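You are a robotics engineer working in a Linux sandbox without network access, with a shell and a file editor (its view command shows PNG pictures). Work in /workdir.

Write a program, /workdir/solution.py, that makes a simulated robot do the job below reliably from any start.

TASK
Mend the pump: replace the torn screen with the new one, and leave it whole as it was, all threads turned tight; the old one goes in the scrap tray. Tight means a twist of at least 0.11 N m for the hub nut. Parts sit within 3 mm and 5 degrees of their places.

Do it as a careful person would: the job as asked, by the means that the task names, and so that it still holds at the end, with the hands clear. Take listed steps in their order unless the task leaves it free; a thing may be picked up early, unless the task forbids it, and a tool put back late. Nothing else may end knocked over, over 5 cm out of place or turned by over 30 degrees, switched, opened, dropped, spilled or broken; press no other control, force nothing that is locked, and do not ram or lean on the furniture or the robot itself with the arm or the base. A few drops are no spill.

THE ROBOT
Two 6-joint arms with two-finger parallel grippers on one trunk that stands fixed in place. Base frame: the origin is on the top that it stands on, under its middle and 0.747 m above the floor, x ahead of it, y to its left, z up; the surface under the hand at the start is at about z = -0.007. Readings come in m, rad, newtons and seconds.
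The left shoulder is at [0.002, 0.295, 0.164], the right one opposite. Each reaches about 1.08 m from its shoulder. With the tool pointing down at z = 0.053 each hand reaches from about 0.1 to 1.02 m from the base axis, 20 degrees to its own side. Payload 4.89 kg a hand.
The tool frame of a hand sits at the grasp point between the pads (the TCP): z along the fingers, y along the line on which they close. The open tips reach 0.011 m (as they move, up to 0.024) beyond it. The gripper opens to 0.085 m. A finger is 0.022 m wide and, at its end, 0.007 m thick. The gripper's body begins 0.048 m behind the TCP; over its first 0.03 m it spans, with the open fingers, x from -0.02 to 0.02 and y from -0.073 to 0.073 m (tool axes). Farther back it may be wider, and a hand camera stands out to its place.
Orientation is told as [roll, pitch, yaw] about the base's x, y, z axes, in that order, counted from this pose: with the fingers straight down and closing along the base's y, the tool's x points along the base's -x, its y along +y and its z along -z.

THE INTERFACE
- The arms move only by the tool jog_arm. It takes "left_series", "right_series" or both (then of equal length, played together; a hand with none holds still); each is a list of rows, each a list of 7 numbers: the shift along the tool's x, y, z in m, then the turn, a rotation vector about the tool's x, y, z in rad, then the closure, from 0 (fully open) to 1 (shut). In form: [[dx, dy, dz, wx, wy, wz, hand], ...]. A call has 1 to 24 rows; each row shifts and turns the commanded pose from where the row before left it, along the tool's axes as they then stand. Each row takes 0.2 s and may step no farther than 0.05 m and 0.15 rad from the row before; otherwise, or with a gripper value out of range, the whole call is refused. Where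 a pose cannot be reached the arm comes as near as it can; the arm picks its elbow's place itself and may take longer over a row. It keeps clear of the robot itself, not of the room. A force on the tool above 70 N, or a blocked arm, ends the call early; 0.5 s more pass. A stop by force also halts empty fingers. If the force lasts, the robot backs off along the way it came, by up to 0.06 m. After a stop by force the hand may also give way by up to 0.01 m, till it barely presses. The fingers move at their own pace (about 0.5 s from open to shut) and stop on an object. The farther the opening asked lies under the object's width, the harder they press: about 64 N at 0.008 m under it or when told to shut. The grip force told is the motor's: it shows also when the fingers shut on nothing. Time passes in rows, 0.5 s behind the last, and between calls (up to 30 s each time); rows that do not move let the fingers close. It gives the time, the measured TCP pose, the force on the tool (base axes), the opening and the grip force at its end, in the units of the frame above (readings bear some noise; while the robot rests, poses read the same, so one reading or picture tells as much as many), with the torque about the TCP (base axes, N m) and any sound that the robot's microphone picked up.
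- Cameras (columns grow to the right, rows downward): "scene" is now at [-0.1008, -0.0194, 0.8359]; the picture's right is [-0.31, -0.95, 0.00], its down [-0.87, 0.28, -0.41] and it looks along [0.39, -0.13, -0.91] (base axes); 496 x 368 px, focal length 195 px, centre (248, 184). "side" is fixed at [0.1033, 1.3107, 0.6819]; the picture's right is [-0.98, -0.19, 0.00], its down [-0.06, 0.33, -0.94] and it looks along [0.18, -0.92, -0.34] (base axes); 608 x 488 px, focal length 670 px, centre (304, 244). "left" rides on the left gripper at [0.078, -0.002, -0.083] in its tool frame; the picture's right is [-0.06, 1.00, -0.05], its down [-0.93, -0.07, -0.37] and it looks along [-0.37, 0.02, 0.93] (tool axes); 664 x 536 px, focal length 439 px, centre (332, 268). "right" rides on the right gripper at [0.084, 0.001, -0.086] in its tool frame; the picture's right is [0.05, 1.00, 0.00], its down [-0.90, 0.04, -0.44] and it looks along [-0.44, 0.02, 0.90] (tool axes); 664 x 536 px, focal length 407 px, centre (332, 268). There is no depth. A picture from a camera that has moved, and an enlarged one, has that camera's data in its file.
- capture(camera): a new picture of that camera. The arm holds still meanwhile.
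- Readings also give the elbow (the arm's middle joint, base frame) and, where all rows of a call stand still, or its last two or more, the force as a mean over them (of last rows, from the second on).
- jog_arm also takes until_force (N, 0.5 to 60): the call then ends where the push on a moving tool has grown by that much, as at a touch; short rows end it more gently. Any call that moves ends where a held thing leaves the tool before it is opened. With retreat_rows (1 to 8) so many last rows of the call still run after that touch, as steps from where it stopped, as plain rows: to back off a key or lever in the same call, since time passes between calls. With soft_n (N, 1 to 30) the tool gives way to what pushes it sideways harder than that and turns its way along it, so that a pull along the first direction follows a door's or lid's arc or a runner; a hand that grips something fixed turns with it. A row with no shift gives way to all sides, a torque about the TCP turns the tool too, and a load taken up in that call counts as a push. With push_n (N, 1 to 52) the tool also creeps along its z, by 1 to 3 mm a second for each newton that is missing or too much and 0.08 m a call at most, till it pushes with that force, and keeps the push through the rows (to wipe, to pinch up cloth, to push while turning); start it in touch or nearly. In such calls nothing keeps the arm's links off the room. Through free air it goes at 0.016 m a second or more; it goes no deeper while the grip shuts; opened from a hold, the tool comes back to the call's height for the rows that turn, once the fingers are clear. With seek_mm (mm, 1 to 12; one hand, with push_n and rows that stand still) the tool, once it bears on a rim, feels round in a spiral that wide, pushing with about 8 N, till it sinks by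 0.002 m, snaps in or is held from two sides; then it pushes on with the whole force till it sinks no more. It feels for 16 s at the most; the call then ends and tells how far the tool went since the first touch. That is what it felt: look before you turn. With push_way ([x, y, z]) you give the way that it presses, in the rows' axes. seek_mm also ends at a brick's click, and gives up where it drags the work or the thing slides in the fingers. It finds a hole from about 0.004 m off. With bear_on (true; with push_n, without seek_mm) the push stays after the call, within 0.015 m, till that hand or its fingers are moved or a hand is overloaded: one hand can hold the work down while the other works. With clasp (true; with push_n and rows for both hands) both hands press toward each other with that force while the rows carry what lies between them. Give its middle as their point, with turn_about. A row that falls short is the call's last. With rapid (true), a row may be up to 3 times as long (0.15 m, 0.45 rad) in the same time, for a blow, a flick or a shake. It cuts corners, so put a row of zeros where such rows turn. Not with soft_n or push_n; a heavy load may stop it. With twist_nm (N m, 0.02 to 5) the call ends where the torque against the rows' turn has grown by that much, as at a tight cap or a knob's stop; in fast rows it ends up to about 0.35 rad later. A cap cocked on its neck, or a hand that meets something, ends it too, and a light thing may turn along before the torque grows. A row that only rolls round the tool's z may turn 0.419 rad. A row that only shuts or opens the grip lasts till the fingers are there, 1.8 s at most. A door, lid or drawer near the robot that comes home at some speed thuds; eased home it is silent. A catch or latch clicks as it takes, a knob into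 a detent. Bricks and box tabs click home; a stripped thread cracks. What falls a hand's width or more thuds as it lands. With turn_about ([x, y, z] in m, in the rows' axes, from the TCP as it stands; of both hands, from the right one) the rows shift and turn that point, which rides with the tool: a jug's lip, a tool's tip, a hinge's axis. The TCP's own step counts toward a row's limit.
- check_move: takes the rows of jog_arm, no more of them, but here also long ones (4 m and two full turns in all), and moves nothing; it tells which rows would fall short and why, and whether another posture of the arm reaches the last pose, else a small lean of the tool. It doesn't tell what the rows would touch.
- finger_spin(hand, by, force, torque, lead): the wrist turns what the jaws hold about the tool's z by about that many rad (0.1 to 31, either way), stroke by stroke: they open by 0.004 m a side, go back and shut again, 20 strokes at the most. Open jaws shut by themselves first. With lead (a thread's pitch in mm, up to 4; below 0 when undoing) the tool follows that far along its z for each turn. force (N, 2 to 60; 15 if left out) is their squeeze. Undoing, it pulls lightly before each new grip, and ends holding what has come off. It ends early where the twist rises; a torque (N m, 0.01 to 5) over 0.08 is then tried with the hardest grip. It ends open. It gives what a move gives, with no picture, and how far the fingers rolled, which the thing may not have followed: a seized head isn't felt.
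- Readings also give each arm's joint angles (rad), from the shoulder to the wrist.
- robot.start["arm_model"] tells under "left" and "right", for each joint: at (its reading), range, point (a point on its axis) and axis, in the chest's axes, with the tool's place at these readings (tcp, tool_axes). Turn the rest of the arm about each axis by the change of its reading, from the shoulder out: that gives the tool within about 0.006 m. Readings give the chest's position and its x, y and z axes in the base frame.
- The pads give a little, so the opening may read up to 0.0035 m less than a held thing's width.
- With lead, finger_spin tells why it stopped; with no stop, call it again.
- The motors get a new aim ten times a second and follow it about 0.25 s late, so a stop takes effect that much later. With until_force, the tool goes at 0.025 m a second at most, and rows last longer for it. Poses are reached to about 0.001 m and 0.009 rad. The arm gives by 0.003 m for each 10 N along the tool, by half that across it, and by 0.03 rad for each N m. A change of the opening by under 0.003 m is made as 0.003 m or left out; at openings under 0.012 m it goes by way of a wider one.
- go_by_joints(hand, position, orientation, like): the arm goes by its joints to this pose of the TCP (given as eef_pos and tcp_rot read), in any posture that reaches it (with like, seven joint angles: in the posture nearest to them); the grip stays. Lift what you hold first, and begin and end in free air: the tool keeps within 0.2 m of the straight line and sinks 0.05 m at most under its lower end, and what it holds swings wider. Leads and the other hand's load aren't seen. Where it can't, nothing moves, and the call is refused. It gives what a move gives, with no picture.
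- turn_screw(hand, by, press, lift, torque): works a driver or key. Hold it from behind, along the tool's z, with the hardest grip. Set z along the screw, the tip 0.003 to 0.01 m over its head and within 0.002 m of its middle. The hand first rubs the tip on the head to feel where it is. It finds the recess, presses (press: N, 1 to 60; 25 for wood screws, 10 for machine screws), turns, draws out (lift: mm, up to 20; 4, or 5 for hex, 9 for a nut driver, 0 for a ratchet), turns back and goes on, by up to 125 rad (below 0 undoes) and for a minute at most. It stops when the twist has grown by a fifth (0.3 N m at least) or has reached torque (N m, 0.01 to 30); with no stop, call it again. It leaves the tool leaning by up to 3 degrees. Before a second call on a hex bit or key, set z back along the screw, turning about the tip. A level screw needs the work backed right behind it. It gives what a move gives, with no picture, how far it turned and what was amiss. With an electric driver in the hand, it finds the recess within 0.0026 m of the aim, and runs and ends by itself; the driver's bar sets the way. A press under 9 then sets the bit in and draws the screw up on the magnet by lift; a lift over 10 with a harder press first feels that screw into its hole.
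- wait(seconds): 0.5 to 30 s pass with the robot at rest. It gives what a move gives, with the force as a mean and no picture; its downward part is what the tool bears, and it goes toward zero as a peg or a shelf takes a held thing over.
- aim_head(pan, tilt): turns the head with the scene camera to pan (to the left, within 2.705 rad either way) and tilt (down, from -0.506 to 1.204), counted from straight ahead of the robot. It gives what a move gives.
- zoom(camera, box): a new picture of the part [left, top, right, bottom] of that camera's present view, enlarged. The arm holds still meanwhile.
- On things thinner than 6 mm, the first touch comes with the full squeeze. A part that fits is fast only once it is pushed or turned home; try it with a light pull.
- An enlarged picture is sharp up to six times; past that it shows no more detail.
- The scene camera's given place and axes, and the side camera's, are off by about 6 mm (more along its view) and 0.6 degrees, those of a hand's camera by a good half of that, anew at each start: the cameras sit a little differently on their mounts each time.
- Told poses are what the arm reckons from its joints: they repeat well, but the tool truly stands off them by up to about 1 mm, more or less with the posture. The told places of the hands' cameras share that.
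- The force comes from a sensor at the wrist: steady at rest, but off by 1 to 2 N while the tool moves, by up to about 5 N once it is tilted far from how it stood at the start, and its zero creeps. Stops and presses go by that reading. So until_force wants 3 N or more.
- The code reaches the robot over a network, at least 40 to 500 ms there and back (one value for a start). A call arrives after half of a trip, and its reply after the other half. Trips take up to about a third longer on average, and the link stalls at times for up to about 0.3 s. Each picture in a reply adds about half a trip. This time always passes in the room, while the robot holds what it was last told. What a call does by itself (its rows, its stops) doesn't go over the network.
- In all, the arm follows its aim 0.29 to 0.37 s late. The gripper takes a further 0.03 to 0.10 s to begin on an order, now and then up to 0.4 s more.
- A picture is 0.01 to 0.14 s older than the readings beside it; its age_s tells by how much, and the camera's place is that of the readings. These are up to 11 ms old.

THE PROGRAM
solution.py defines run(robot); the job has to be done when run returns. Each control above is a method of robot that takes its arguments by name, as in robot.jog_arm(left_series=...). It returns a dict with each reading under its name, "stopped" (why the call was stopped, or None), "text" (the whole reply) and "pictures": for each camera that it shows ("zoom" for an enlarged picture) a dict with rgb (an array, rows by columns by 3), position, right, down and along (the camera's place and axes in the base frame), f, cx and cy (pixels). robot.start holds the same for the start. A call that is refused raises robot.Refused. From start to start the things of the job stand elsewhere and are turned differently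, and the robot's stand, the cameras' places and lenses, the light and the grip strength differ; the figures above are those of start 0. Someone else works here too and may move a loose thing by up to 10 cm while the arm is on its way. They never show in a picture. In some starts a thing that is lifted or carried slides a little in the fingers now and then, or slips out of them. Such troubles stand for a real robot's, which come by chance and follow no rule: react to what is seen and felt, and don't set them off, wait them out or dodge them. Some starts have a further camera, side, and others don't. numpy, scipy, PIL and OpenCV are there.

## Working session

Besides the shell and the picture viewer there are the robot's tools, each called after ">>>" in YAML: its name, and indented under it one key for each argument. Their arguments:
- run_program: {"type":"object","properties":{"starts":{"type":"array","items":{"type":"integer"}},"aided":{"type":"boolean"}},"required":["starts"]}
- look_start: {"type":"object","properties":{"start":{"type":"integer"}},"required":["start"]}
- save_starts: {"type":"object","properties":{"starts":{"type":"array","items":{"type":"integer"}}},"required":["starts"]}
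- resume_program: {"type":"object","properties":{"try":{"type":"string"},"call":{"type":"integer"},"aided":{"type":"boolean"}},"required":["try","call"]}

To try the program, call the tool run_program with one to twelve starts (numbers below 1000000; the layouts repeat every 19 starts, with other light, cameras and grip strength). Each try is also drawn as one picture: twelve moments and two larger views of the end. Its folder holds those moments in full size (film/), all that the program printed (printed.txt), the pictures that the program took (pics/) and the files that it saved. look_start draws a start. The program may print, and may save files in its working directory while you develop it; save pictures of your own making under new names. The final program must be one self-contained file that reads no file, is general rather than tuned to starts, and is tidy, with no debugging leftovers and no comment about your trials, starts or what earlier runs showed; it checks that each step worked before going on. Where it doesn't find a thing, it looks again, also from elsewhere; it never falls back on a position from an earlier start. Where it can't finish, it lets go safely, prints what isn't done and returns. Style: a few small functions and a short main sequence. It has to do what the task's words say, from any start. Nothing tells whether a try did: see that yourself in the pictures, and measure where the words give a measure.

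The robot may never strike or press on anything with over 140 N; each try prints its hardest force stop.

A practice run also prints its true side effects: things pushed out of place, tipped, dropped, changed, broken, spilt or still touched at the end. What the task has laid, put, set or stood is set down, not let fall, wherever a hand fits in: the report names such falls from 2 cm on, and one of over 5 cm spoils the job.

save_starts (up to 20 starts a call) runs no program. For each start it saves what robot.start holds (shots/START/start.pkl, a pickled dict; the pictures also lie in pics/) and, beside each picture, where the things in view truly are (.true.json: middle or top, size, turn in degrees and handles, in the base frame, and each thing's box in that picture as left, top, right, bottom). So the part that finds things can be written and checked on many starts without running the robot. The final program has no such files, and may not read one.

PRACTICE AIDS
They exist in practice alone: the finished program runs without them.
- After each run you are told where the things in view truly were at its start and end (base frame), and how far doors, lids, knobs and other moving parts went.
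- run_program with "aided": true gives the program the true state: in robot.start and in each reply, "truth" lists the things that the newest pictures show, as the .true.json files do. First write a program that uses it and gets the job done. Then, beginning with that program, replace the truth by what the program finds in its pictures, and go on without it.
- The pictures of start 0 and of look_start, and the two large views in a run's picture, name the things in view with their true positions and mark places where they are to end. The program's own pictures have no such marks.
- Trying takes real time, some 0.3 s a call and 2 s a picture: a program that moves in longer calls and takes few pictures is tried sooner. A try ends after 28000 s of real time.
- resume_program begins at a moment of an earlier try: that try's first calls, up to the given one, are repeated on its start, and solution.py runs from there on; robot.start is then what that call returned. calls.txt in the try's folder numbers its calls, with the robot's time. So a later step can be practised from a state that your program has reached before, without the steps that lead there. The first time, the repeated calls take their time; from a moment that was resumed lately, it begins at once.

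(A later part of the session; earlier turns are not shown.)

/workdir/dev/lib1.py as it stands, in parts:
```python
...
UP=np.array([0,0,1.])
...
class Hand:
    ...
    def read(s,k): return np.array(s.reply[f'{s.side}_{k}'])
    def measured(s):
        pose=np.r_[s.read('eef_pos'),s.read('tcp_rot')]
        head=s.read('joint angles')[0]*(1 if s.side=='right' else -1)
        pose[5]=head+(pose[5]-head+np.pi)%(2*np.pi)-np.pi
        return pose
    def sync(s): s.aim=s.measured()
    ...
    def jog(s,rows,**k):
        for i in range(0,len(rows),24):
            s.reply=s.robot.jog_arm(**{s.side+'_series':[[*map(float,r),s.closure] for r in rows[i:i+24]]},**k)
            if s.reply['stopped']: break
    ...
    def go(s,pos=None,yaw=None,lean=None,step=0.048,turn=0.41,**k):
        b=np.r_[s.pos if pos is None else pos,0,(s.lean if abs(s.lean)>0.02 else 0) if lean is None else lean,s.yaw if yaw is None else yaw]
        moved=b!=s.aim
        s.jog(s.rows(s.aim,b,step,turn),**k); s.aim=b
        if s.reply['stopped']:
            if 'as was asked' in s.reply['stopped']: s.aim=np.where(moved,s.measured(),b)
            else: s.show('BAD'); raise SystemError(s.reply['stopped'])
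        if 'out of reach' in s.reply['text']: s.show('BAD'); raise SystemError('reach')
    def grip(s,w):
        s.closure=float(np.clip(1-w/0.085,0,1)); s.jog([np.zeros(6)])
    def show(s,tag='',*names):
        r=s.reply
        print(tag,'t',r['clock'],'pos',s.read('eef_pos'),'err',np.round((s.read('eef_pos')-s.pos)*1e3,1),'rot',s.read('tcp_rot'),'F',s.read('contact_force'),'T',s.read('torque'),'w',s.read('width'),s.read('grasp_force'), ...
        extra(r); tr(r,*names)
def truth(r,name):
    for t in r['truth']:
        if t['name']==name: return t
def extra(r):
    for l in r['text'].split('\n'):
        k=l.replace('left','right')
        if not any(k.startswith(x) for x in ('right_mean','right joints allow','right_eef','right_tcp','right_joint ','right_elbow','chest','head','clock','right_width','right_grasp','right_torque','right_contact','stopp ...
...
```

View /workdir/start0/pics/000_side.png

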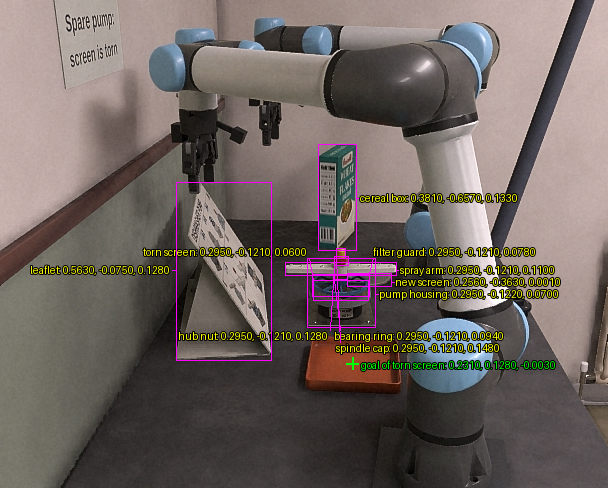

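```bash
cd /workdir && tail -5 runs/012_start0/printed.txt; tail -3 runs/012_start0/calls.txt; head -60 runs/013_start0/printed.txt | cut -c1-260; cat shots/0/pics/000_side.true.json | head -c 3500
```

```text
    > hub nut [0.149, -0.111, 0.0] -63.0 1 [-0.007, 0.007]
lift t 325.2 pos [ 0.1491 -0.1124  0.2041] err [-0.4  0.6  0.4] rot [0.002 0.001 0.077] F [-0.8  0.1 -0.6] T [-0.02 -0.11 -0.02] w 0.0297 63.5 
    > hub nut [0.149, -0.112, 0.185] -63.0 1 [0.178, 0.193]
    > pump housing [0.295, -0.122, 0.07] -169.0 0 [-0.007, 0.147]
over t 326.8 pos [ 0.2953 -0.1192  0.2032] err [ 0.9  1.4 -0.5] rot [ 0.002  0.004 -0.003] F [-0.9 -0.3  0. ] T [ 0.03 -0.14  0.  ] w 0.0297 62.7 
216 323.0 s capture
217 325.2 s jog_arm
218 326.8 s jog_arm
above t 331.4 pos [ 0.2975 -0.1208  0.1754] err [ 0.1 -0.2 -0.6] rot [ 2.000e-03  0.000e+00 -3.032e+00] F [-0.5  0.  -1.1] T [-0.01 -0.07  0.01] w 0.0297 63.3 
off 0.003 t 333.1 pos [ 0.2976 -0.1208  0.1701] err [ 0.2 -0.2  0. ] rot [ 2.000e-03  0.000e+00 -3.032e+00] F [-0.7 -0.1 -0.4] T [ 0.03 -0.14  0.  ] w 0.0297 64.0 stopped in row 6 (right hand): the force on the tool changed by as much as was asked; the command
    > hub nut [0.298, -0.121, 0.154] 119.0 1 [0.147, 0.161]
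above t 335.0 pos [ 0.2964 -0.1205  0.1759] err [ 0.   0.1 -0.1] rot [-7.000e-03  3.000e-03 -3.032e+00] F [-0.8  0.1 -0.6] T [-0.02 -0.13  0.  ] w 0.0297 63.8 
off 0.002 t 336.7 pos [ 0.2962 -0.1206  0.1701] err [-0.2  0.   0. ] rot [-7.000e-03  3.000e-03 -3.032e+00] F [-0.8 -0.4  0.6] T [ 0.07 -0.16  0.01] w 0.0297 63.8 stopped in row 6 (right hand): the force on the tool changed by as much as was asked; the command
    > hub nut [0.297, -0.121, 0.154] 119.0 1 [0.147, 0.161]
above t 338.6 pos [ 0.2962 -0.1206  0.1758] err [ 0.3  0.  -0.2] rot [ 2.000e-03  0.000e+00 -3.031e+00] F [-0.4 -0.4 -0.4] T [ 0.06 -0.07  0.  ] w 0.0297 63.7 
off 0.0015 t 340.3 pos [ 0.2964 -0.1205  0.17  ] err [0.5 0.1 0. ] rot [ 2.000e-03  0.000e+00 -3.031e+00] F [-0.5 -0.4  0.7] T [ 0.07 -0.1   0.  ] w 0.0297 63.9 stopped in row 6 (right hand): the force on the tool changed by as much as was asked; the commanded
    > hub nut [0.297, -0.12, 0.154] 119.0 1 [0.147, 0.161]
above t 342.2 pos [ 0.2963 -0.1204  0.176 ] err [0.9 0.2 0. ] rot [ 2.000e-03  0.000e+00 -3.031e+00] F [-1.  -0.2 -0.3] T [ 0.02 -0.15  0.  ] w 0.0297 64.2 
off 0.001 t 343.9 pos [ 0.2965 -0.1202  0.1702] err [1.1 0.4 0. ] rot [ 2.000e-03  0.000e+00 -3.031e+00] F [-0.1 -0.2  0.2] T [ 0.05 -0.03  0.  ] w 0.0297 63.7 stopped in row 6 (right hand): the force on the tool changed by as much as was asked; the commanded 
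    > hub nut [0.297, -0.12, 0.154] 119.0 1 [0.147, 0.161]
above t 345.8 pos [ 0.2943 -0.1197  0.176 ] err [-0.1  0.9  0. ] rot [ 2.000e-03  0.000e+00 -3.031e+00] F [-0.4  0.   0.1] T [ 0.   -0.08  0.  ] w 0.0297 63.5 
off 0 t 347.6 pos [ 0.2942 -0.1198  0.1694] err [-0.2  0.8  0. ] rot [ 2.000e-03 -2.000e-03 -3.031e+00] F [-0.8 -0.3  0.6] T [-0.03 -0.1   0.01] w 0.0297 63.9 stopped in row 6 (right hand): the force on the tool changed by as much as was asked; the commanded p
    > hub nut [0.295, -0.12, 0.153] 119.0 1 [0.146, 0.161]
press t 348.5 pos [ 0.2943 -0.1201  0.1662] err [-0.1  0.5 -0.2] rot [ 2.000e-03 -2.000e-03 -3.031e+00] F [-1.2  0.  -0.4] T [-0.06 -0.11  0.  ] w 0.0297 63.5 
stroke t 352.1 pos [ 0.2946 -0.1206  0.1667] err [0.2 0.  0.3] rot [ 0.    0.   -2.25] F [-1.9 -3.  -0.1] T [-0.09 -0.05  0.  ] w 0.0297 64.1 
    > hub nut [0.295, -0.12, 0.15] 164.0 1 [0.143, 0.158]
press t 360.0 pos [ 0.2945 -0.1204  0.1675] err [0.1 0.2 3. ] rot [-1.000e-03 -3.000e-03 -3.038e+00] F [-3.5 -5.1  8.2] T [-0.06  0.   -0.04] w 0.0073 63.5 
stroke t 363.6 pos [ 0.2949 -0.1198  0.167 ] err [0.5 0.8 2.5] rot [-2.000e-03  3.000e-03 -2.239e+00] F [-0.3  0.4  5. ] T [ 0.   -0.07  0.23] w 0.0073 63.4 
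    > hub nut [0.294, -0.121, 0.136] -10.0 0 [0.129, 0.143]
press t 371.5 pos [ 0.2948 -0.1205  0.1673] err [0.4 0.1 3. ] rot [ 0.000e+00 -3.000e-03 -3.036e+00] F [-2.6 -0.8  7.7] T [-0.09 -0.06 -0.04] w 0.0073 63.7 
stroke t 375.0 pos [ 0.2946 -0.12    0.1667] err [0.2 0.6 2.4] rot [ 2.000e-03  2.000e-03 -2.243e+00] F [-1.2 -0.8  4.7] T [ 0.   -0.04  0.24] w 0.0073 63.8 
    > hub nut [0.294, -0.121, 0.135] -128.0 0 [0.128, 0.142]
press t 383.1 pos [ 0.2945 -0.1205  0.167 ] err [0.1 0.1 3. ] rot [ 0.     0.    -3.033] F [-3.7 -6.4  8.2] T [ 0.12 -0.07 -0.02] w 0.0073 63.4 
stroke t 386.7 pos [ 0.2951 -0.1195  0.1663] err [0.7 1.1 2.3] rot [ 0.     0.006 -2.239] F [0.7 2.2 4.1] T [-0.04 -0.08  0.2 ] w 0.0073 63.6 
    > hub nut [0.294, -0.121, 0.135] 109.0 0 [0.128, 0.142]
press t 394.6 pos [ 0.2946 -0.1204  0.1664] err [0.2 0.2 3. ] rot [-3.000e-03 -1.000e-03 -3.035e+00] F [-3.3 -5.4  8.3] T [-0.09 -0.08 -0.04] w 0.0073 63.6 
stroke t 398.1 pos [ 0.2949 -0.1197  0.1654] err [0.5 0.9 2. ] rot [ 0.     0.003 -2.241] F [0.2 0.8 4.5] T [-0.01 -0.12  0.22] w 0.0073 63.0 
    > hub nut [0.294, -0.121, 0.134] -36.0 0 [0.127, 0.141]
press t 406.0 pos [ 0.2946 -0.1204  0.1659] err [0.2 0.2 3. ] rot [ 0.000e+00 -3.000e-03 -3.037e+00] F [-3.2 -5.8  8.6] T [-0.03 -0.04  0.01] w 0.0073 63.3 
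stroke t 409.6 pos [ 0.295  -0.1197  0.1653] err [0.6 0.9 2.4] rot [-0.004  0.004 -2.241] F [-0.4  0.9  5.3] T [-0.07 -0.09  0.22] w 0.0073 63.4 
    > hub nut [0.294, -0.121, 0.134] 175.0 0 [0.127, 0.141]
BAD t 418.6 pos [ 0.2946 -0.1206  0.1659] err [0.2 0.  0.9] rot [2.0e-03 0.0e+00 3.1e+00] F [-0.9 -0.4 -0.5] T [ 0.05 -0.08 -0.16] w 0.0067 64.0 stopped in row 3 (right hand): the torque grew by the amount asked; the commanded pose is now the measured one
Traceback (most recent call last):
  File "solution.py", line 73, in run
    h.go([*c,z-0.001]); h.go(yaw=y1-7*np.pi/4,turn=0.15,twist_nm=0.1); h.show('stroke','hub nut','spray arm')
                        ~~~~^^^^^^^^^^^^^^^^^^^^^^^^^^^^^^^^^^^^^^^^^
  File "solution.py", line 39, in go
    else: s.show('BAD'); raise SystemError(s.reply['stopped'])
                         ^^^^^^^^^^^^^^^^^^^^^^^^^^^^^^^^^^^^^
SystemError: stopped in row 3 (right hand): the torque grew by the amount asked; the commanded pose is now the measured one
{"time_s": 0.0, "things": [{"name": "pump housing", "centre": [0.295, -0.122, 0.07], "size": [0.152, 0.153, 0.154], "yaw": -169.0, "tilt": 0, "foot_top_z": [-0.007, 0.147], "box": [307, 258, 375, 327]}, {"name": "new screen", "centre": [0.256, -0.363, 0.001], "size": [0.127, 0.127, 0.017], "yaw": 129.0, "tilt": 0, "foot_top_z": [-0.007, 0.01], "box": [347, 273, 391, 286]}, {"name": "filter guard", "centre": [0.295, -0.121, 0.078], "size": [0.131, 0.131, 0.019], "yaw": -169.0, "tilt": 0, "foot_top_z": [0.068, 0.087], "box": [312, 274, 369, 296]}, {"name": "bearing ring", "centre": [0.295, -0.121, 0.094], "size": [0.03, 0.03, 0.013], "yaw": -169.0, "tilt": 0, "foot_top_z": [0.087, 0.101], "box": [334, 274, 347, 279]}, {"name": "spray arm", "centre": [0.295, -0.121, 0.11], "size": [0.256, 0.044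, 0.019], "yaw": -169.0, "tilt": 0, "foot_top_z": [0.101, 0.12], "box": [285, 262, 396, 275]}, {"name": "hub nut", "centre": [0.295, -0.121, 0.128], "size": [0.032, 0.032, 0.014], "yaw": -169.0, "tilt": 0, "foot_top_z": [0.12, 0.135], "box": [334, 256, 348, 265]}, {"name": "spindle cap", "centre": [0.295, -0.121, 0.148], "size": [0.021, 0.021, 0.02], "yaw": -169.0, "tilt": 0, "foot_top_z": [0.138, 0.158], "box": [336, 248, 345, 258]}, {"name": "torn screen", "centre": [0.295, -0.121, 0.06], "size": [0.127, 0.127, 0.017], "yaw": -169.0, "tilt": 0, "foot_top_z": [0.051, 0.068], "box": [313, 280, 368, 300]}, {"name": "scrap tray", "top": [0.231, 0.128, -0.003], "size": [0.174, 0.174], "yaw": -84.0}, {"name": "leaflet", "centre": [0.563, -0.075, 0.128], "size": [0.429, 0.197, 0.271], "yaw": -73.0, "tilt": 0, "foot_top_z": [-0.007, 0.263], "box": [176, 182, 271, 360]}, {"name": "cereal box", "centre": [0.381, -0.657, 0.133], "size": [0.19, 0.06, 0.28], "yaw": -99.0, "tilt": 0, "foot_top_z": [-0.007, 0.273], "box": [318, 144, 356, 250]}]}
```

```bash
cd /workdir && sed -i "s/if 'as was asked' in s.reply\['stopped'\]/if 'asked' in s.reply['stopped']/" dev/lib1.py && cat dev/lib1.py > solution.py && cat >> solution.py <<'EOF'
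def run(robot):
    h=Hand(robot,'right')
    c=np.array([0.2944,-0.1206]); T=-0.007
    y1=0.55+2.7
    h.go(yaw=y1)
    h.go([c[0]+0.003,c[1]+0.001,0.178]); h.go([c[0]+0.003,c[1]+0.001,0.15],step=0.004,until_force=4); h.show('rim','hub nut')
    h.jog([np.zeros(6)]*2,push_n=8,seek_mm=5); h.show('seek','hub nut','pump housing')
    h.sync()
    h.go([*h.pos[:2],0.14],step=0.004,until_force=5); h.show('down','hub nut','pump housing')
    c=h.pos[:2].copy()
    for i in range(14):
        z=h.read('eef_pos')[2]
        h.go([*c,z-0.002]); h.show('press'); h.go(yaw=y1-7*np.pi/4,twist_nm=0.1); h.show('stroke','hub nut','spray arm')
        if h.reply['stopped']: break
        z=h.read('eef_pos')[2]
        h.go([*c,z]); h.grip(0.042); h.go(yaw=y1); h.grip(0.0)
    for i in range(14):
        if h.yaw<y1-5.4:
            h.grip(0.042); h.go(yaw=h.yaw+np.pi); h.grip(0.0)
        h.go(yaw=h.yaw-0.04); h.show('tight','hub nut','spray arm','pump housing')
        if abs(h.read('torque')[2])>0.6: break
    h.grip(0.045); h.go([*c,0.2]); h.show('clear','hub nut')
EOF
```

```text
(no output)
```

>>> resume_program:
  try: "012_start0"
  call: 218
  aided: true

```text
start 0: the program ran to its end; ended at 449 s after 62 calls; force stops 0; side effects: none; picture: runs/014_start0/film.png
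truly, at the start (base frame, m): pump housing middle [0.295, -0.122, 0.07], turned -169.0 degrees; new screen middle [0.256, -0.363, 0.001], turned 129.0 degrees; filter guard middle [0.295, -0.121, 0.078], turned -169.0 degrees; bearing ring middle [0.295, -0.121, 0.094], turned -169.0 degrees; spray arm middle [0.295, -0.121, 0.11], turned -169.0 degrees; hub nut middle [0.295, -0.121, 0.128], turned -169.0 degrees; spindle cap middle [0.295, -0.121, 0.148], turned -169.0 degrees; torn screen middle [0.295, -0.121, 0.06], turned -169.0 degrees; scrap tray top [0.231, 0.128, -0.003], turned -84.0 degrees; leaflet middle [0.563, -0.075, 0.128], turned -73.0 degrees; cereal box middle [0.381, -0.657, 0.133], turned -99.0 degrees
truly, at the end (base frame, m): pump housing middle [0.294, -0.122, 0.07], turned -170.0 degrees; new screen middle [0.294, -0.12, 0.06], turned 163.0 degrees; filter guard middle [0.295, -0.12, 0.078], turned -160.0 degrees; bearing ring middle [0.294, -0.12, 0.094], turned 113.0 degrees; spray arm middle [0.294, -0.12, 0.11], turned -169.0 degrees; hub nut middle [0.294, -0.121, 0.128], turned 8.0 degrees; spindle cap middle [0.38, -0.26, 0.003], turned -168.0 degrees; torn screen middle [0.232, 0.13, 0.005], turned -148.0 degrees; scrap tray top [0.231, 0.128, -0.003], turned -84.0 degrees; leaflet middle [0.563, -0.075, 0.128], turned -73.0 degrees; scrap tray middle [0.231, 0.128, 0.005], turned -84.0 degrees
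 0.0297 63.6 
    > hub nut [0.294, -0.121, 0.128] 119.0 0 [0.121, 0.135]
    > spray arm [0.294, -0.12, 0.11] -168.0 0 [0.101, 0.12]
press t 436.5 pos [ 0.294  -0.1207  0.1448] err [ 0.4 -0.1  1.9] rot [-2.000e-03 -1.000e-03 -3.032e+00] F [-2.5 -1.3  5.5] T [-0.03 -0.16 -0.02] w 0.0297 63.6 
stroke t 438.4 pos [ 0.294  -0.1204  0.1439] err [0.4 0.2 1. ] rot [-0.003 -0.002  1.447] F [-0.2 -0.1 -0.3] T [ 0.02 -0.05 -0.11] w 0.03 63.5 stopped in row 7 (right hand): the torque grew by the amount asked; the commanded pose is now the measured one
    > hub nut [0.294, -0.121, 0.128] 17.0 0 [0.12, 0.135]
    > spray arm [0.294, -0.12, 0.11] -169.0 0 [0.101, 0.12]
tight t 440.2 pos [ 0.294  -0.1205  0.1439] err [0.4 0.1 1. ] rot [-0.004 -0.002  1.417] F [-0.1 -0.2 -0.3] T [ 0.04 -0.04  0.04] w 0.03 64.4 
    > hub nut [0.294, -0.121, 0.128] 15.0 0 [0.12, 0.135]
    > spray arm [0.294, -0.12, 0.11] -169.0 0 [0.101, 0.12]
    > pump housing [0.295, -0.121, 0.07] -169.0 0 [-0.007, 0.147]
tight t 442.1 pos [ 0.294  -0.1205  0.1439] err [0.4 0.1 1. ] rot [-0.002 -0.002  1.377] F [-0.2  0.  -1.1] T [ 0.   -0.08  0.09] w 0.03 62.8 
    > hub nut [0.294, -0.121, 0.128] 13.0 0 [0.12, 0.135]
    > spray arm [0.294, -0.12, 0.11] -169.0 0 [0.101, 0.12]
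    > pump housing [0.295, -0.121, 0.07] -169.0 0 [-0.007, 0.147]
tight t 443.0 pos [ 0.294  -0.1205  0.1439] err [0.4 0.1 1. ] rot [-0.002 -0.002  1.34 ] F [ 0.1  1.1 -3.6] T [-0.09 -0.11  0.12] w 0.03 63.9 
    > hub nut [0.294, -0.121, 0.128] 11.0 0 [0.12, 0.135]
    > spray arm [0.294, -0.12, 0.11] -169.0 0 [0.101, 0.12]
    > pump housing [0.295, -0.121, 0.07] -169.0 0 [-0.007, 0.147]
tight t 443.9 pos [ 0.294  -0.1205  0.1439] err [0.4 0.1 1. ] rot [-0.002 -0.002  1.299] F [-0.5  0.8 -3.8] T [-0.09 -0.17  0.2 ] w 0.03 63.5 
    > hub nut [0.294, -0.121, 0.128] 9.0 0 [0.12, 0.135]
    > spray arm [0.294, -0.12, 0.11] -169.0 0 [0.101, 0.12]
    > pump housing [0.295, -0.121, 0.07] -169.0 0 [-0.007, 0.147]
tight t 444.9 pos [ 0.2939 -0.1205  0.1439] err [0.3 0.1 1. ] rot [-0.002 -0.002  1.279] F [-0.9 -1.1 -3.1] T [ 0.04 -0.16  0.82] w 0.03 63.7 
    > hub nut [0.294, -0.121, 0.128] 8.0 0 [0.12, 0.135]
    > spray arm [0.294, -0.12, 0.11] -169.0 0 [0.101, 0.12]
    > pump housing [0.294, -0.122, 0.07] -170.0 0 [-0.007, 0.147]
clear t 448.5 pos [ 0.2939 -0.1205  0.202 ] err [0.3 0.1 2. ] rot [-0.003 -0.002  1.258] F [-1.1  0.6 -0.6] T [-0.07 -0.17 -0.01] w 0.0456 0.0 
    > hub nut [0.294, -0.121, 0.128] 8.0 0 [0.12, 0.135]
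```

```bash
cd /workdir && grep -v "spray arm" runs/014_start0/printed.txt | head -50 | cut -c1-330
```

```text
rim t 331.8 pos [ 0.2972 -0.1194  0.172 ] err [-0.2  0.2  0. ] rot [-3.000e-03 -2.000e-03 -3.032e+00] F [-0.3 -0.2  0.5] T [ 0.04 -0.07  0.  ] w 0.0297 63.3 stopped in row 4 (right hand): the force on the tool changed by as much as was asked; the commanded pose now lies on the row's line, as far along as the tool got
    > hub nut [0.298, -0.119, 0.154] 119.0 1 [0.147, 0.161]
seek t 338.3 pos [ 0.2936 -0.1206  0.1543] err [ -3.8  -1.  -17.7] rot [ 1.000e-03 -2.000e-03 -3.032e+00] F [-0.8 -0.1  0.6] T [ 0.03 -0.08  0.  ] w 0.0297 63.9 stopped in row 2 (right hand): it sank and bears again, or is held from two sides; the commanded pose is now the measured one
    | the right tool went since the first touch: [-0.0034, -0.001, -0.0179]
    > hub nut [0.294, -0.121, 0.136] 119.0 0 [0.129, 0.143]
    > pump housing [0.295, -0.121, 0.07] -169.0 0 [-0.007, 0.147]
down t 339.4 pos [ 0.2936 -0.1206  0.1543] err [0. 0. 0.] rot [ 1.000e-03 -2.000e-03 -3.032e+00] F [-0.5 -0.1  0.8] T [ 0.02 -0.04  0.  ] w 0.0297 64.2 stopped in row 2 (right hand): the force on the tool changed by as much as was asked; the commanded pose now lies on the row's line, as far along as the tool got
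    > hub nut [0.294, -0.121, 0.136] 119.0 0 [0.129, 0.143]
    > pump housing [0.295, -0.121, 0.07] -169.0 0 [-0.007, 0.147]
press t 340.4 pos [ 0.2936 -0.1206  0.1543] err [0. 0. 2.] rot [ 1.000e-03 -2.000e-03 -3.032e+00] F [-1.8 -1.2  5.7] T [ 0.02 -0.03  0.01] w 0.0297 64.0 
stroke t 343.9 pos [ 0.2938 -0.1206  0.1533] err [0.2 0.  1. ] rot [ 2.000e-03 -3.000e-03 -2.253e+00] F [-0.5 -0.7  2.8] T [0.03 0.01 0.02] w 0.0297 63.9 
    > hub nut [0.294, -0.121, 0.135] 163.0 0 [0.128, 0.142]
press t 352.3 pos [ 0.2936 -0.1204  0.1534] err [0.  0.2 2. ] rot [-2.000e-03  0.000e+00 -3.032e+00] F [-1.9 -1.2  5. ] T [ 0.03 -0.06 -0.01] w 0.0297 63.9 
stroke t 356.3 pos [ 0.2938 -0.1207  0.1524] err [ 0.2 -0.1  1. ] rot [-0.003  0.    -2.245] F [-0.3 -1.5  3.4] T [0.17 0.11 0.  ] w 0.0297 63.6 
    > hub nut [0.294, -0.121, 0.134] -151.0 0 [0.127, 0.141]
press t 364.7 pos [ 0.2937 -0.1204  0.1526] err [0.1 0.2 2. ] rot [ 0.00e+00 -2.00e-03 -3.03e+00] F [-2.1 -1.2  5.1] T [ 0.02 -0.11 -0.02] w 0.0297 63.1 
stroke t 369.4 pos [ 0.2938 -0.1208  0.1516] err [ 0.2 -0.2  1. ] rot [ 0.    -0.004 -2.245] F [-0.7 -0.9  2.2] T [0.11 0.01 0.01] w 0.0297 63.5 
    > hub nut [0.294, -0.121, 0.133] -106.0 0 [0.126, 0.14]
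press t 377.8 pos [ 0.2935 -0.1205  0.1514] err [-0.1  0.1  2. ] rot [ 0.     0.    -3.032] F [-1.8 -0.1  5. ] T [-0.04 -0.02 -0.02] w 0.0297 63.6 
stroke t 381.3 pos [ 0.2938 -0.121   0.1501] err [ 0.2 -0.4  0.7] rot [ 2.000e-03 -3.000e-03 -2.248e+00] F [-0.1 -0.9  2.7] T [ 0.08 -0.03  0.  ] w 0.0297 63.3 
    > hub nut [0.294, -0.121, 0.132] -61.0 0 [0.125, 0.139]
press t 389.0 pos [ 0.2934 -0.1207  0.1497] err [-0.2 -0.1  1.9] rot [-2.00e-03  0.00e+00 -3.03e+00] F [-1.1 -1.5  5.3] T [0.05 0.08 0.01] w 0.0297 63.6 
stroke t 392.9 pos [ 0.2937 -0.1208  0.1488] err [ 0.1 -0.2  1. ] rot [ 0.    -0.004 -2.246] F [-2.8 -3.9  3.1] T [ 0.02 -0.13  0.01] w 0.0297 63.8 
    > hub nut [0.294, -0.121, 0.131] -16.0 0 [0.124, 0.138]
press t 400.7 pos [ 0.294  -0.1204  0.1486] err [0.4 0.2 2. ] rot [ 2.000e-03  2.000e-03 -3.028e+00] F [-1.6 -0.7  5.2] T [-0.11 -0.08  0.  ] w 0.0297 63.4 
stroke t 404.2 pos [ 0.2938 -0.1208  0.1475] err [ 0.2 -0.2  0.9] rot [ 4.000e-03 -2.000e-03 -2.248e+00] F [-1.5  0.2  2.3] T [-0.12 -0.13  0.02] w 0.0297 63.5 
    > hub nut [0.294, -0.121, 0.13] 29.0 0 [0.123, 0.137]
press t 412.6 pos [ 0.2937 -0.1206  0.1473] err [0.1 0.  1.9] rot [ 0.00e+00  3.00e-03 -3.03e+00] F [-1.5 -0.6  5.1] T [-0.07 -0.04  0.  ] w 0.0297 63.5 
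stroke t 416.5 pos [ 0.2941 -0.1205  0.1463] err [0.5 0.1 0.9] rot [ 0.     0.003 -2.243] F [-1.6 -0.9  2.8] T [ 0.03 -0.13  0.  ] w 0.0297 62.9 
    > hub nut [0.294, -0.121, 0.129] 74.0 0 [0.122, 0.136]
press t 424.9 pos [ 0.2939 -0.1203  0.1461] err [0.3 0.3 2. ] rot [ 0.     0.    -3.032] F [-1.6 -1.3  6.1] T [ 0.06 -0.06  0.01] w 0.0297 64.1 
stroke t 428.8 pos [ 0.2939 -0.1209  0.1449] err [ 0.3 -0.3  0.8] rot [ 2.000e-03 -4.000e-03 -2.248e+00] F [-0.2  0.   3.3] T [-0.07  0.02  0.01] w 0.0297 63.6 
    > hub nut [0.294, -0.121, 0.128] 119.0 0 [0.121, 0.135]
press t 436.5 pos [ 0.294  -0.1207  0.1448] err [ 0.4 -0.1  1.9] rot [-2.000e-03 -1.000e-03 -3.032e+00] F [-2.5 -1.3  5.5] T [-0.03 -0.16 -0.02] w 0.0297 63.6 
stroke t 438.4 pos [ 0.294  -0.1204  0.1439] err [0.4 0.2 1. ] rot [-0.003 -0.002  1.447] F [-0.2 -0.1 -0.3] T [ 0.02 -0.05 -0.11] w 0.03 63.5 stopped in row 7 (right hand): the torque grew by the amount asked; the commanded pose is now the measured one
    > hub nut [0.294, -0.121, 0.128] 17.0 0 [0.12, 0.135]
tight t 440.2 pos [ 0.294  -0.1205  0.1439] err [0.4 0.1 1. ] rot [-0.004 -0.002  1.417] F [-0.1 -0.2 -0.3] T [ 0.04 -0.04  0.04] w 0.03 64.4 
    > hub nut [0.294, -0.121, 0.128] 15.0 0 [0.12, 0.135]
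    > pump housing [0.295, -0.121, 0.07] -169.0 0 [-0.007, 0.147]
tight t 442.1 pos [ 0.294  -0.1205  0.1439] err [0.4 0.1 1. ] rot [-0.002 -0.002  1.377] F [-0.2  0.  -1.1] T [ 0.   -0.08  0.09] w 0.03 62.8 
    > hub nut [0.294, -0.121, 0.128] 13.0 0 [0.12, 0.135]
    > pump housing [0.295, -0.121, 0.07] -169.0 0 [-0.007, 0.147]
tight t 443.0 pos [ 0.294  -0.1205  0.1439] err [0.4 0.1 1. ] rot [-0.002 -0.002  1.34 ] F [ 0.1  1.1 -3.6] T [-0.09 -0.11  0.12] w 0.03 63.9 
    > hub nut [0.294, -0.121, 0.128] 11.0 0 [0.12, 0.135]
    > pump housing [0.295, -0.121, 0.07] -169.0 0 [-0.007, 0.147]
tight t 443.9 pos [ 0.294  -0.1205  0.1439] err [0.4 0.1 1. ] rot [-0.002 -0.002  1.299] F [-0.5  0.8 -3.8] T [-0.09 -0.17  0.2 ] w 0.03 63.5 
    > hub nut [0.294, -0.121, 0.128] 9.0 0 [0.12, 0.135]
    > pump housing [0.295, -0.121, 0.07] -169.0 0 [-0.007, 0.147]
tight t 444.9 pos [ 0.2939 -0.1205  0.1439] err [0.3 0.1 1. ] rot [-0.002 -0.002  1.279] F [-0.9 -1.1 -3.1] T [ 0.04 -0.16  0.82] w 0.03 63.7 
    > hub nut [0.294, -0.121, 0.128] 8.0 0 [0.12, 0.135]
```

```bash
cd /workdir && tail -4 runs/014_start0/calls.txt; cat dev/lib1.py > solution.py && cat >> solution.py <<'EOF'
def run(robot):
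    h=Hand(robot,'right')
    c=h.pos[:2].copy(); T=-0.007
    y0=h.yaw
    h.aim[3:5]=0
    def short(tag):
        n=truth(h.reply,'hub nut'); p=truth(h.reply,'pump housing')
        print(tag,'t',h.reply['clock'],'yaw %.3f'%(h.measured()[5]-y0),'T',h.read('torque')[2],'Fz',h.read('contact_force')[2],n and n['yaw'],p and p['yaw'],(h.reply['stopped'] or '')[:60]); extra(h.reply)
    short('start')
    for tw in (0.05,0.08,0.11,0.15,0.2,0.3):
        h.go(yaw=y0+1.0,turn=0.2); short('back')
        h.go(yaw=y0+0.9,turn=0.2); short('fwd')
        h.go(yaw=y0-0.1,turn=0.02,twist_nm=tw); short('twist %g'%tw)
    for i in range(6):
        h.go(yaw=h.yaw-0.008); short('step')
        if h.read('torque')[2]>0.35: break
    h.reply=robot.wait(seconds=1); short('wait')
    h.grip(0.045); h.go([*c,0.22]); h.show('clear','hub nut')
    h.go([0.38,-0.26,0.22],yaw=0.3); robot.capture(camera='right')
    h.go([0.38,-0.26,0.07]); h.go([0.38,-0.26,T+0.0237+0.0015],step=0.01,until_force=6); h.grip(0); h.show('grip','spindle cap')
    h.go([0.38,-0.26,0.2],step=0.02); h.go([*c,0.2]); robot.capture(camera='right'); h.go([c[0]+0.002,c[1],0.18]); h.show('over','spindle cap')
    h.go([c[0]+0.002,c[1],0.15],step=0.003,until_force=4); h.show('touch','spindle cap')
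    h.jog([np.zeros(6)]*2,push_n=8,seek_mm=5); h.show('seek','spindle cap','pump housing'); h.sync(); h.aim[3:5]=0
    for i in range(14):
        h.go(h.pos-0.0015*UP); h.show('push','spindle cap')
        if h.read('contact_force')[2]>45: break
    h.grip(0.04); h.go([*c,0.22]); h.show('clear','spindle cap','hub nut','pump housing')
EOF
```

```text
277 443.9 s jog_arm
278 444.9 s jog_arm
279 447.4 s jog_arm
280 448.5 s jog_arm
```

>>> resume_program:
  try: "014_start0"
  call: 277
  aided: true

```text
start 0: the program ran to its end; ended at 572 s after 56 calls; force stops 0; side effects: none; picture: runs/015_start0/film.png
truly, at the start (base frame, m): pump housing middle [0.295, -0.122, 0.07], turned -169.0 degrees; new screen middle [0.256, -0.363, 0.001], turned 129.0 degrees; filter guard middle [0.295, -0.121, 0.078], turned -169.0 degrees; bearing ring middle [0.295, -0.121, 0.094], turned -169.0 degrees; spray arm middle [0.295, -0.121, 0.11], turned -169.0 degrees; hub nut middle [0.295, -0.121, 0.128], turned -169.0 degrees; spindle cap middle [0.295, -0.121, 0.148], turned -169.0 degrees; torn screen middle [0.295, -0.121, 0.06], turned -169.0 degrees; scrap tray top [0.231, 0.128, -0.003], turned -84.0 degrees; leaflet middle [0.563, -0.075, 0.128], turned -73.0 degrees; cereal box middle [0.381, -0.657, 0.133], turned -99.0 degrees
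truly, at the end (base frame, m): pump housing middle [0.295, -0.121, 0.07], turned -169.0 degrees; new screen middle [0.294, -0.12, 0.06], turned 164.0 degrees; filter guard middle [0.295, -0.12, 0.078], turned -160.0 degrees; bearing ring middle [0.294, -0.12, 0.094], turned 113.0 degrees; spray arm middle [0.294, -0.12, 0.11], turned -169.0 degrees; hub nut middle [0.294, -0.121, 0.128], turned 9.0 degrees; spindle cap middle [0.294, -0.121, 0.147], turned -175.0 degrees; torn screen middle [0.232, 0.13, 0.005], turned -148.0 degrees; scrap tray top [0.231, 0.128, -0.003], turned -84.0 degrees; leaflet middle [0.563, -0.075, 0.128], turned -73.0 degrees; scrap tray middle [0.231, 0.128, 0.005], turned -84.0 degrees
294, -0.121, 0.148] -169.0 0 [0.138, 0.158]
push t 560.5 pos [ 0.2937 -0.1208  0.1621] err [-0.1  0.1  6.4] rot [ 0.003 -0.002  0.3  ] F [-4.5 -1.8 16.1] T [-0.19 -0.01  0.02] w 0.0207 63.9 
    > spindle cap [0.294, -0.121, 0.148] -169.0 0 [0.138, 0.158]
push t 561.5 pos [ 0.2937 -0.1208  0.1621] err [-0.1  0.1  7.9] rot [ 0.003 -0.002  0.3  ] F [-5.6 -2.6 21.5] T [-0.18  0.01  0.02] w 0.0207 63.7 
    > spindle cap [0.294, -0.121, 0.148] -169.0 0 [0.138, 0.158]
push t 562.4 pos [ 0.2937 -0.1208  0.1621] err [-0.1  0.1  9.4] rot [ 0.003 -0.002  0.3  ] F [-6.1 -3.1 24.3] T [-0.2   0.05  0.01] w 0.0207 63.4 
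    > spindle cap [0.294, -0.121, 0.148] -169.0 0 [0.138, 0.158]
push t 563.4 pos [ 0.2937 -0.1208  0.162 ] err [-0.1  0.1 10.8] rot [ 0.005 -0.003  0.3  ] F [-7.1 -4.2 29.4] T [-0.17  0.08  0.02] w 0.0207 63.0 
    > spindle cap [0.294, -0.121, 0.148] -169.0 0 [0.138, 0.158]
push t 564.3 pos [ 0.2937 -0.1208  0.162 ] err [-0.1  0.1 12.3] rot [ 0.005 -0.003  0.3  ] F [-7.6 -4.3 31.7] T [-0.17  0.06  0.01] w 0.0207 63.9 
    > spindle cap [0.294, -0.121, 0.148] -170.0 0 [0.138, 0.158]
push t 565.2 pos [ 0.2939 -0.1205  0.1606] err [ 0.1  0.4 12.4] rot [ 0.005 -0.005  0.3  ] F [-7.9 -4.6 33.5] T [-0.15 -0.01  0.03] w 0.0204 63.4 
    > spindle cap [0.294, -0.121, 0.148] -172.0 0 [0.138, 0.158]
push t 566.2 pos [ 0.2942 -0.1207  0.1591] err [ 0.4  0.2 12.4] rot [ 0.005 -0.005  0.3  ] F [-7.7 -4.8 33.5] T [-0.12 -0.04  0.04] w 0.0204 63.4 
    > spindle cap [0.294, -0.121, 0.148] -175.0 0 [0.138, 0.158]
push t 567.1 pos [ 0.2943 -0.1206  0.1587] err [ 0.5  0.3 13.5] rot [ 0.002 -0.005  0.3  ] F [-9.7 -5.6 37.9] T [-0.18  0.02  0.03] w 0.0199 63.9 
    > spindle cap [0.294, -0.121, 0.148] -176.0 0 [0.138, 0.158]
push t 568.1 pos [ 0.2943 -0.1206  0.1587] err [ 0.5  0.3 15. ] rot [ 0.002 -0.005  0.3  ] F [-10.2  -5.9  40.5] T [-0.21  0.04  0.01] w 0.0199 63.6 
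    > spindle cap [0.294, -0.121, 0.148] -176.0 0 [0.138, 0.158]
push t 569.0 pos [ 0.2944 -0.1206  0.1587] err [ 0.6  0.3 16.5] rot [ 0.002 -0.005  0.299] F [-11.1  -6.5  45.8] T [-0.24  0.07  0.  ] w 0.0199 64.1 
    > spindle cap [0.294, -0.121, 0.148] -176.0 0 [0.138, 0.158]
clear t 572.1 pos [ 0.2941 -0.1203  0.2199] err [-0.2  0.  -0.1] rot [0.007 0.    0.299] F [-1.   0.6 -0.7] T [-0.09 -0.15 -0.01] w 0.04 0.1 
    > spindle cap [0.294, -0.121, 0.147] -175.0 0 [0.138, 0.157]
    > hub nut [0.294, -0.121, 0.128] 9.0 0 [0.12, 0.135]
    > pump housing [0.295, -0.121, 0.07] -169.0 0 [-0.007, 0.147]
```

```bash
cd /workdir && cut -c1-250 $(ls -d runs/* | tail -1)/printed.txt
```

```text
start t 443.9 yaw 0.000 T 0.2 Fz -3.8 9.0 -169.0 
back t 445.9 yaw 0.999 T -0.02 Fz -1.3 65.0 -169.0 
fwd t 446.8 yaw 0.896 T 0.02 Fz -0.9 59.0 -169.0 
twist 0.05 t 456.1 yaw 0.273 T -0.1 Fz -0.8 24.0 -169.0 stopped in row 10 (right hand): the torque grew by the amoun
back t 458.5 yaw 1.001 T 0.01 Fz 5.5 66.0 -169.0 
fwd t 459.5 yaw 0.903 T 0.01 Fz 5.6 60.0 -169.0 
twist 0.08 t 471.4 yaw 0.138 T -0.07 Fz 0.3 16.0 -169.0 stopped in row 17 (right hand): the torque grew by the amoun
back t 473.1 yaw 1.004 T -0.02 Fz 0.1 66.0 -169.0 
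fwd t 474.1 yaw 0.906 T 0.01 Fz 0.0 60.0 -169.0 
twist 0.11 t 487.1 yaw 0.034 T 0.04 Fz -0.3 9.0 -169.0 stopped in row 23 (right hand): the torque grew by the amoun
back t 489.0 yaw 1.004 T 0.0 Fz 0.2 64.0 -169.0 
fwd t 489.9 yaw 0.900 T 0.01 Fz -0.4 58.0 -169.0 
twist 0.15 t 502.1 yaw 0.032 T 0.12 Fz -0.3 9.0 -169.0 stopped in row 23 (right hand): the torque grew by the amoun
back t 503.9 yaw 0.999 T -0.03 Fz 0.1 64.0 -169.0 
fwd t 504.8 yaw 0.898 T 0.02 Fz -0.3 58.0 -169.0 
twist 0.2 t 516.3 yaw 0.029 T 0.06 Fz -0.1 9.0 -169.0 stopped in row 23 (right hand): the torque grew by the amoun
back t 518.0 yaw 0.999 T -0.01 Fz -0.4 64.0 -169.0 
fwd t 519.0 yaw 0.900 T 0.02 Fz 0.1 59.0 -169.0 
twist 0.3 t 529.7 yaw 0.023 T 0.11 Fz -0.3 9.0 -169.0 stopped in row 24 (right hand): the torque grew by the amoun
step t 530.7 yaw 0.023 T 0.25 Fz -0.3 9.0 -169.0 
step t 531.6 yaw 0.020 T 0.48 Fz 0.0 9.0 -169.0 
wait t 533.2 yaw 0.020 T 0.48 Fz -0.1 9.0 -169.0 
clear t 535.5 pos [ 0.2944 -0.1205  0.2201] err [ 0.1 -0.2  0.1] rot [ 0.002 -0.007  1.305] F [-0.4  0.3 -0.8] T [-0.04 -0.06 -0.01] w 0.0451 0.0 
    > hub nut [0.294, -0.121, 0.128] 9.0 0 [0.12, 0.135]
grip t 543.5 pos [ 0.3791 -0.2592  0.0173] err [-0.9  0.8 -0.9] rot [0.005 0.002 0.298] F [-0.6 -0.4  0. ] T [ 0.06 -0.09  0.  ] w 0.0207 63.9 
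    > spindle cap [0.38, -0.259, 0.003] -169.0 0 [-0.007, 0.013]
over t 548.9 pos [ 0.2964 -0.1201  0.1799] err [ 0.1  0.2 -0.1] rot [0.005 0.002 0.298] F [-0.6  1.  -0.1] T [-0.15 -0.1   0.01] w 0.0207 63.3 
    > spindle cap [0.297, -0.12, 0.166] -169.0 0 [0.156, 0.176]
touch t 550.7 pos [ 0.2969 -0.1201  0.1713] err [0.6 0.2 0. ] rot [0.005 0.002 0.298] F [-0.7 -0.1  0.7] T [ 0.01 -0.12  0.01] w 0.0207 63.8 stopped in row 6 (right hand): the force on the tool changed by as much as was asked; the commanded pose now 
    > spindle cap [0.298, -0.12, 0.157] -169.0 0 [0.147, 0.167]
seek t 555.8 pos [ 0.2938 -0.1209  0.1632] err [-2.5 -0.6 -8.1] rot [ 0.005 -0.002  0.298] F [-0.7  0.3  1.4] T [-0.06 -0.07  0.  ] w 0.0207 63.6 stopped in row 2 (right hand): it sank and bears again, or is held from two sides; the commanded pose is
    | the right tool went since the first touch: [-0.0028, -0.0008, -0.0081]
    > spindle cap [0.295, -0.121, 0.149] -169.0 0 [0.139, 0.159]
    > pump housing [0.295, -0.121, 0.07] -169.0 0 [-0.007, 0.147]
push t 556.7 pos [ 0.2939 -0.1208  0.1631] err [0.1 0.1 1.4] rot [ 0.005 -0.002  0.298] F [-1.5  0.1  5.6] T [-0.1  -0.06  0.  ] w 0.0207 63.6 
    > spindle cap [0.295, -0.121, 0.149] -169.0 0 [0.139, 0.159]
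push t 557.7 pos [ 0.2939 -0.1207  0.163 ] err [0.1 0.2 2.8] rot [ 0.005 -0.003  0.298] F [-2.3 -0.4  8.3] T [-0.08 -0.06  0.01] w 0.0207 64.1 
    > spindle cap [0.295, -0.12, 0.149] -169.0 0 [0.139, 0.159]
push t 558.6 pos [ 0.2939 -0.1206  0.163 ] err [0.1 0.3 4.3] rot [ 0.005 -0.003  0.298] F [-3.  -0.9 11. ] T [-0.12 -0.05  0.  ] w 0.0207 63.8 
    > spindle cap [0.295, -0.12, 0.149] -169.0 0 [0.139, 0.159]
push t 559.6 pos [ 0.2937 -0.1208  0.1621] err [-0.1  0.1  4.9] rot [ 0.003 -0.002  0.3  ] F [-5.3 -2.5 14.2] T [-0.17 -0.02  0.01] w 0.0207 63.4 
    | heard: snap
    > spindle cap [0.294, -0.121, 0.148] -169.0 0 [0.138, 0.158]
push t 560.5 pos [ 0.2937 -0.1208  0.1621] err [-0.1  0.1  6.4] rot [ 0.003 -0.002  0.3  ] F [-4.5 -1.8 16.1] T [-0.19 -0.01  0.02] w 0.0207 63.9 
    > spindle cap [0.294, -0.121, 0.148] -169.0 0 [0.138, 0.158]
push t 561.5 pos [ 0.2937 -0.1208  0.1621] err [-0.1  0.1  7.9] rot [ 0.003 -0.002  0.3  ] F [-5.6 -2.6 21.5] T [-0.18  0.01  0.02] w 0.0207 63.7 
    > spindle cap [0.294, -0.121, 0.148] -169.0 0 [0.138, 0.158]
push t 562.4 pos [ 0.2937 -0.1208  0.1621] err [-0.1  0.1  9.4] rot [ 0.003 -0.002  0.3  ] F [-6.1 -3.1 24.3] T [-0.2   0.05  0.01] w 0.0207 63.4 
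    > spindle cap [0.294, -0.121, 0.148] -169.0 0 [0.138, 0.158]
push t 563.4 pos [ 0.2937 -0.1208  0.162 ] err [-0.1  0.1 10.8] rot [ 0.005 -0.003  0.3  ] F [-7.1 -4.2 29.4] T [-0.17  0.08  0.02] w 0.0207 63.0 
    > spindle cap [0.294, -0.121, 0.148] -169.0 0 [0.138, 0.158]
push t 564.3 pos [ 0.2937 -0.1208  0.162 ] err [-0.1  0.1 12.3] rot [ 0.005 -0.003  0.3  ] F [-7.6 -4.3 31.7] T [-0.17  0.06  0.01] w 0.0207 63.9 
    > spindle cap [0.294, -0.121, 0.148] -170.0 0 [0.138, 0.158]
push t 565.2 pos [ 0.2939 -0.1205  0.1606] err [ 0.1  0.4 12.4] rot [ 0.005 -0.005  0.3  ] F [-7.9 -4.6 33.5] T [-0.15 -0.01  0.03] w 0.0204 63.4 
    > spindle cap [0.294, -0.121, 0.148] -172.0 0 [0.138, 0.158]
push t 566.2 pos [ 0.2942 -0.1207  0.1591] err [ 0.4  0.2 12.4] rot [ 0.005 -0.005  0.3  ] F [-7.7 -4.8 33.5] T [-0.12 -0.04  0.04] w 0.0204 63.4 
    > spindle cap [0.294, -0.121, 0.148] -175.0 0 [0.138, 0.158]
push t 567.1 pos [ 0.2943 -0.1206  0.1587] err [ 0.5  0.3 13.5] rot [ 0.002 -0.005  0.3  ] F [-9.7 -5.6 37.9] T [-0.18  0.02  0.03] w 0.0199 63.9 
    > spindle cap [0.294, -0.121, 0.148] -176.0 0 [0.138, 0.158]
push t 568.1 pos [ 0.2943 -0.1206  0.1587] err [ 0.5  0.3 15. ] rot [ 0.002 -0.005  0.3  ] F [-10.2  -5.9  40.5] T [-0.21  0.04  0.01] w 0.0199 63.6 
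    > spindle cap [0.294, -0.121, 0.148] -176.0 0 [0.138, 0.158]
push t 569.0 pos [ 0.2944 -0.1206  0.1587] err [ 0.6  0.3 16.5] rot [ 0.002 -0.005  0.299] F [-11.1  -6.5  45.8] T [-0.24  0.07  0.  ] w 0.0199 64.1 
    > spindle cap [0.294, -0.121, 0.148] -176.0 0 [0.138, 0.158]
clear t 572.1 pos [ 0.2941 -0.1203  0.2199] err [-0.2  0.  -0.1] rot [0.007 0.    0.299] F [-1.   0.6 -0.7] T [-0.09 -0.15 -0.01] w 0.04 0.1 
    > spindle cap [0.294, -0.121, 0.147] -175.0 0 [0.138, 0.157]
    > hub nut [0.294, -0.121, 0.128] 9.0 0 [0.12, 0.135]
    > pump housing [0.295, -0.121, 0.07] -169.0 0 [-0.007, 0.147]
```

```bash
cd /workdir && python - <<'EOF'
import pickle,numpy as np
np.set_printoptions(precision=3,suppress=True)
S=pickle.load(open('shots/0/start.pkl','rb'))
for k,v in S['arm_model']['right'].items(): print(k,np.array(v) if k!='names' else v)
for s in range(0,38):
    S=pickle.load(open(f'shots/{s}/start.pkl','rb'))
    print(s,np.array(S['left_eef_pos']),np.array(S['right_eef_pos']),np.array(S['left_tcp_rot']),[int(S['pictures'][k]['f']) for k in ('left','right')])
EOF
```

```text
at [-0.227 -0.121  0.     1.666  1.545  1.571 -0.228]
range [[-2.967  2.967]
 [-1.658  1.955]
 [ 0.     0.   ]
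 [ 0.035  2.862]
 [-1.152  4.765]
 [-2.967  2.967]
 [-3.054  3.054]]
point [[ 0.06  -0.42   0.   ]
 [ 0.091 -0.285  0.   ]
 [ 0.091 -0.285  0.   ]
 [ 0.011 -0.402  0.422]
 [ 0.393 -0.49   0.432]
 [ 0.422 -0.366  0.432]
 [ 0.519 -0.389  0.332]]
axis [[ 0.     0.     1.   ]
 [ 0.225  0.974  0.   ]
 [ 0.     0.     0.   ]
 [ 0.225  0.974  0.   ]
 [-0.225 -0.974  0.   ]
 [-0.974  0.225 -0.001]
 [ 0.001  0.    -1.   ]]
slides [False False False False False False False]
tcp [ 0.519 -0.389  0.19 ]
tool_axes [[-1.    -0.001 -0.001]
 [-0.001  1.     0.   ]
 [ 0.001  0.    -1.   ]]
0 [0.559 0.043 0.341] [ 0.519 -0.388  0.354] [0.    0.    0.002] [439, 407]
1 [0.6   0.305 0.368] [ 0.371 -0.114  0.447] [0. 0. 0.] [467, 486]
2 [0.47  0.583 0.39 ] [ 0.475 -0.015  0.422] [0.    0.002 0.   ] [397, 473]
3 [0.653 0.282 0.272] [ 0.653 -0.282  0.272] [0. 0. 0.] [463, 406]
4 [0.48  0.291 0.437] [ 0.377 -0.092  0.44 ] [ 0.     0.    -0.002] [479, 451]
5 [0.489 0.274 0.316] [ 0.518 -0.216  0.347] [0. 0. 0.] [485, 432]
6 [0.474 0.526 0.327] [0.559 0.04  0.315] [0. 0. 0.] [462, 402]
7 [0.435 0.611 0.394] [0.474 0.027 0.414] [ 0.002 -0.002  0.002] [424, 428]
8 [0.5   0.253 0.386] [ 0.529 -0.188  0.387] [ 0.     0.    -0.002] [472, 406]
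9 [0.474 0.025 0.388] [ 0.491 -0.37   0.394] [0.    0.    0.002] [451, 409]
10 [0.387 0.513 0.373] [0.387 0.033 0.335] [0.    0.002 0.002] [473, 471]
11 [0.44  0.348 0.408] [ 0.473 -0.049  0.391] [0. 0. 0.] [503, 429]
12 [0.44  0.179 0.442] [ 0.514 -0.225  0.394] [0. 0. 0.] [399, 497]
13 [0.56  0.041 0.337] [ 0.437 -0.35   0.414] [ 0.002  0.    -0.002] [492, 462]
14 [0.551 0.582 0.336] [0.387 0.031 0.329] [ 0.     0.    -0.002] [403, 477]
15 [0.374 0.106 0.449] [ 0.574 -0.408  0.359] [0. 0. 0.] [450, 397]
16 [0.494 0.386 0.441] [ 0.468 -0.082  0.348] [-0.002  0.     0.   ] [401, 420]
17 [0.554 0.497 0.37 ] [ 0.388 -0.008  0.445] [0. 0. 0.] [416, 434]
18 [0.604 0.31  0.371] [ 0.53  -0.184  0.372] [ 0.003 -0.001 -0.002] [481, 478]
19 [0.467 0.081 0.359] [ 0.598 -0.454  0.366] [ 0.002  0.    -0.002] [439, 444]
20 [0.582 0.42  0.403] [ 0.449 -0.154  0.413] [0. 0. 0.] [468, 458]
21 [0.475 0.628 0.407] [0.474 0.025 0.385] [0. 0. 0.] [478, 494]
22 [0.654 0.282 0.272] [ 0.653 -0.283  0.272] [0. 0. 0.] [441, 480]
23 [0.481 0.352 0.378] [ 0.465 -0.093  0.392] [0. 0. 0.] [438, 399]
24 [0.585 0.272 0.315] [ 0.519 -0.216  0.412] [0.    0.001 0.002] [423, 453]
25 [0.437 0.522 0.338] [0.474 0.006 0.409] [ 0.     0.    -0.002] [451, 456]
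26 [0.421 0.562 0.43 ] [0.385 0.05  0.372] [0.002 0.    0.   ] [410, 447]
27 [0.476 0.297 0.394] [ 0.528 -0.188  0.405] [0. 0. 0.] [414, 474]
28 [0.463 0.102 0.413] [ 0.453 -0.331  0.36 ] [0. 0. 0.] [485, 429]
29 [0.439 0.498 0.404] [ 0.474 -0.008  0.422] [0. 0. 0.] [492, 409]
30 [0.451 0.334 0.366] [ 0.466 -0.091  0.409] [-0.001  0.     0.   ] [476, 459]
31 [0.5   0.254 0.405] [ 0.519 -0.212  0.401] [0.    0.002 0.   ] [418, 407]
32 [0.56  0.014 0.367] [ 0.531 -0.542  0.366] [ 0.002  0.    -0.002] [464, 403]
33 [0.587 0.524 0.359] [0.475 0.008 0.409] [0. 0. 0.] [448, 494]
34 [0.466 0.091 0.364] [ 0.468 -0.308  0.425] [0. 0. 0.] [409, 479]
35 [0.421 0.371 0.446] [ 0.56  -0.037  0.35 ] [0. 0. 0.] [417, 458]
36 [0.483 0.534 0.379] [ 0.474 -0.021  0.439] [0. 0. 0.] [442, 478]
37 [0.503 0.248 0.358] [ 0.545 -0.134  0.364] [0. 0. 0.] [398, 462]
```

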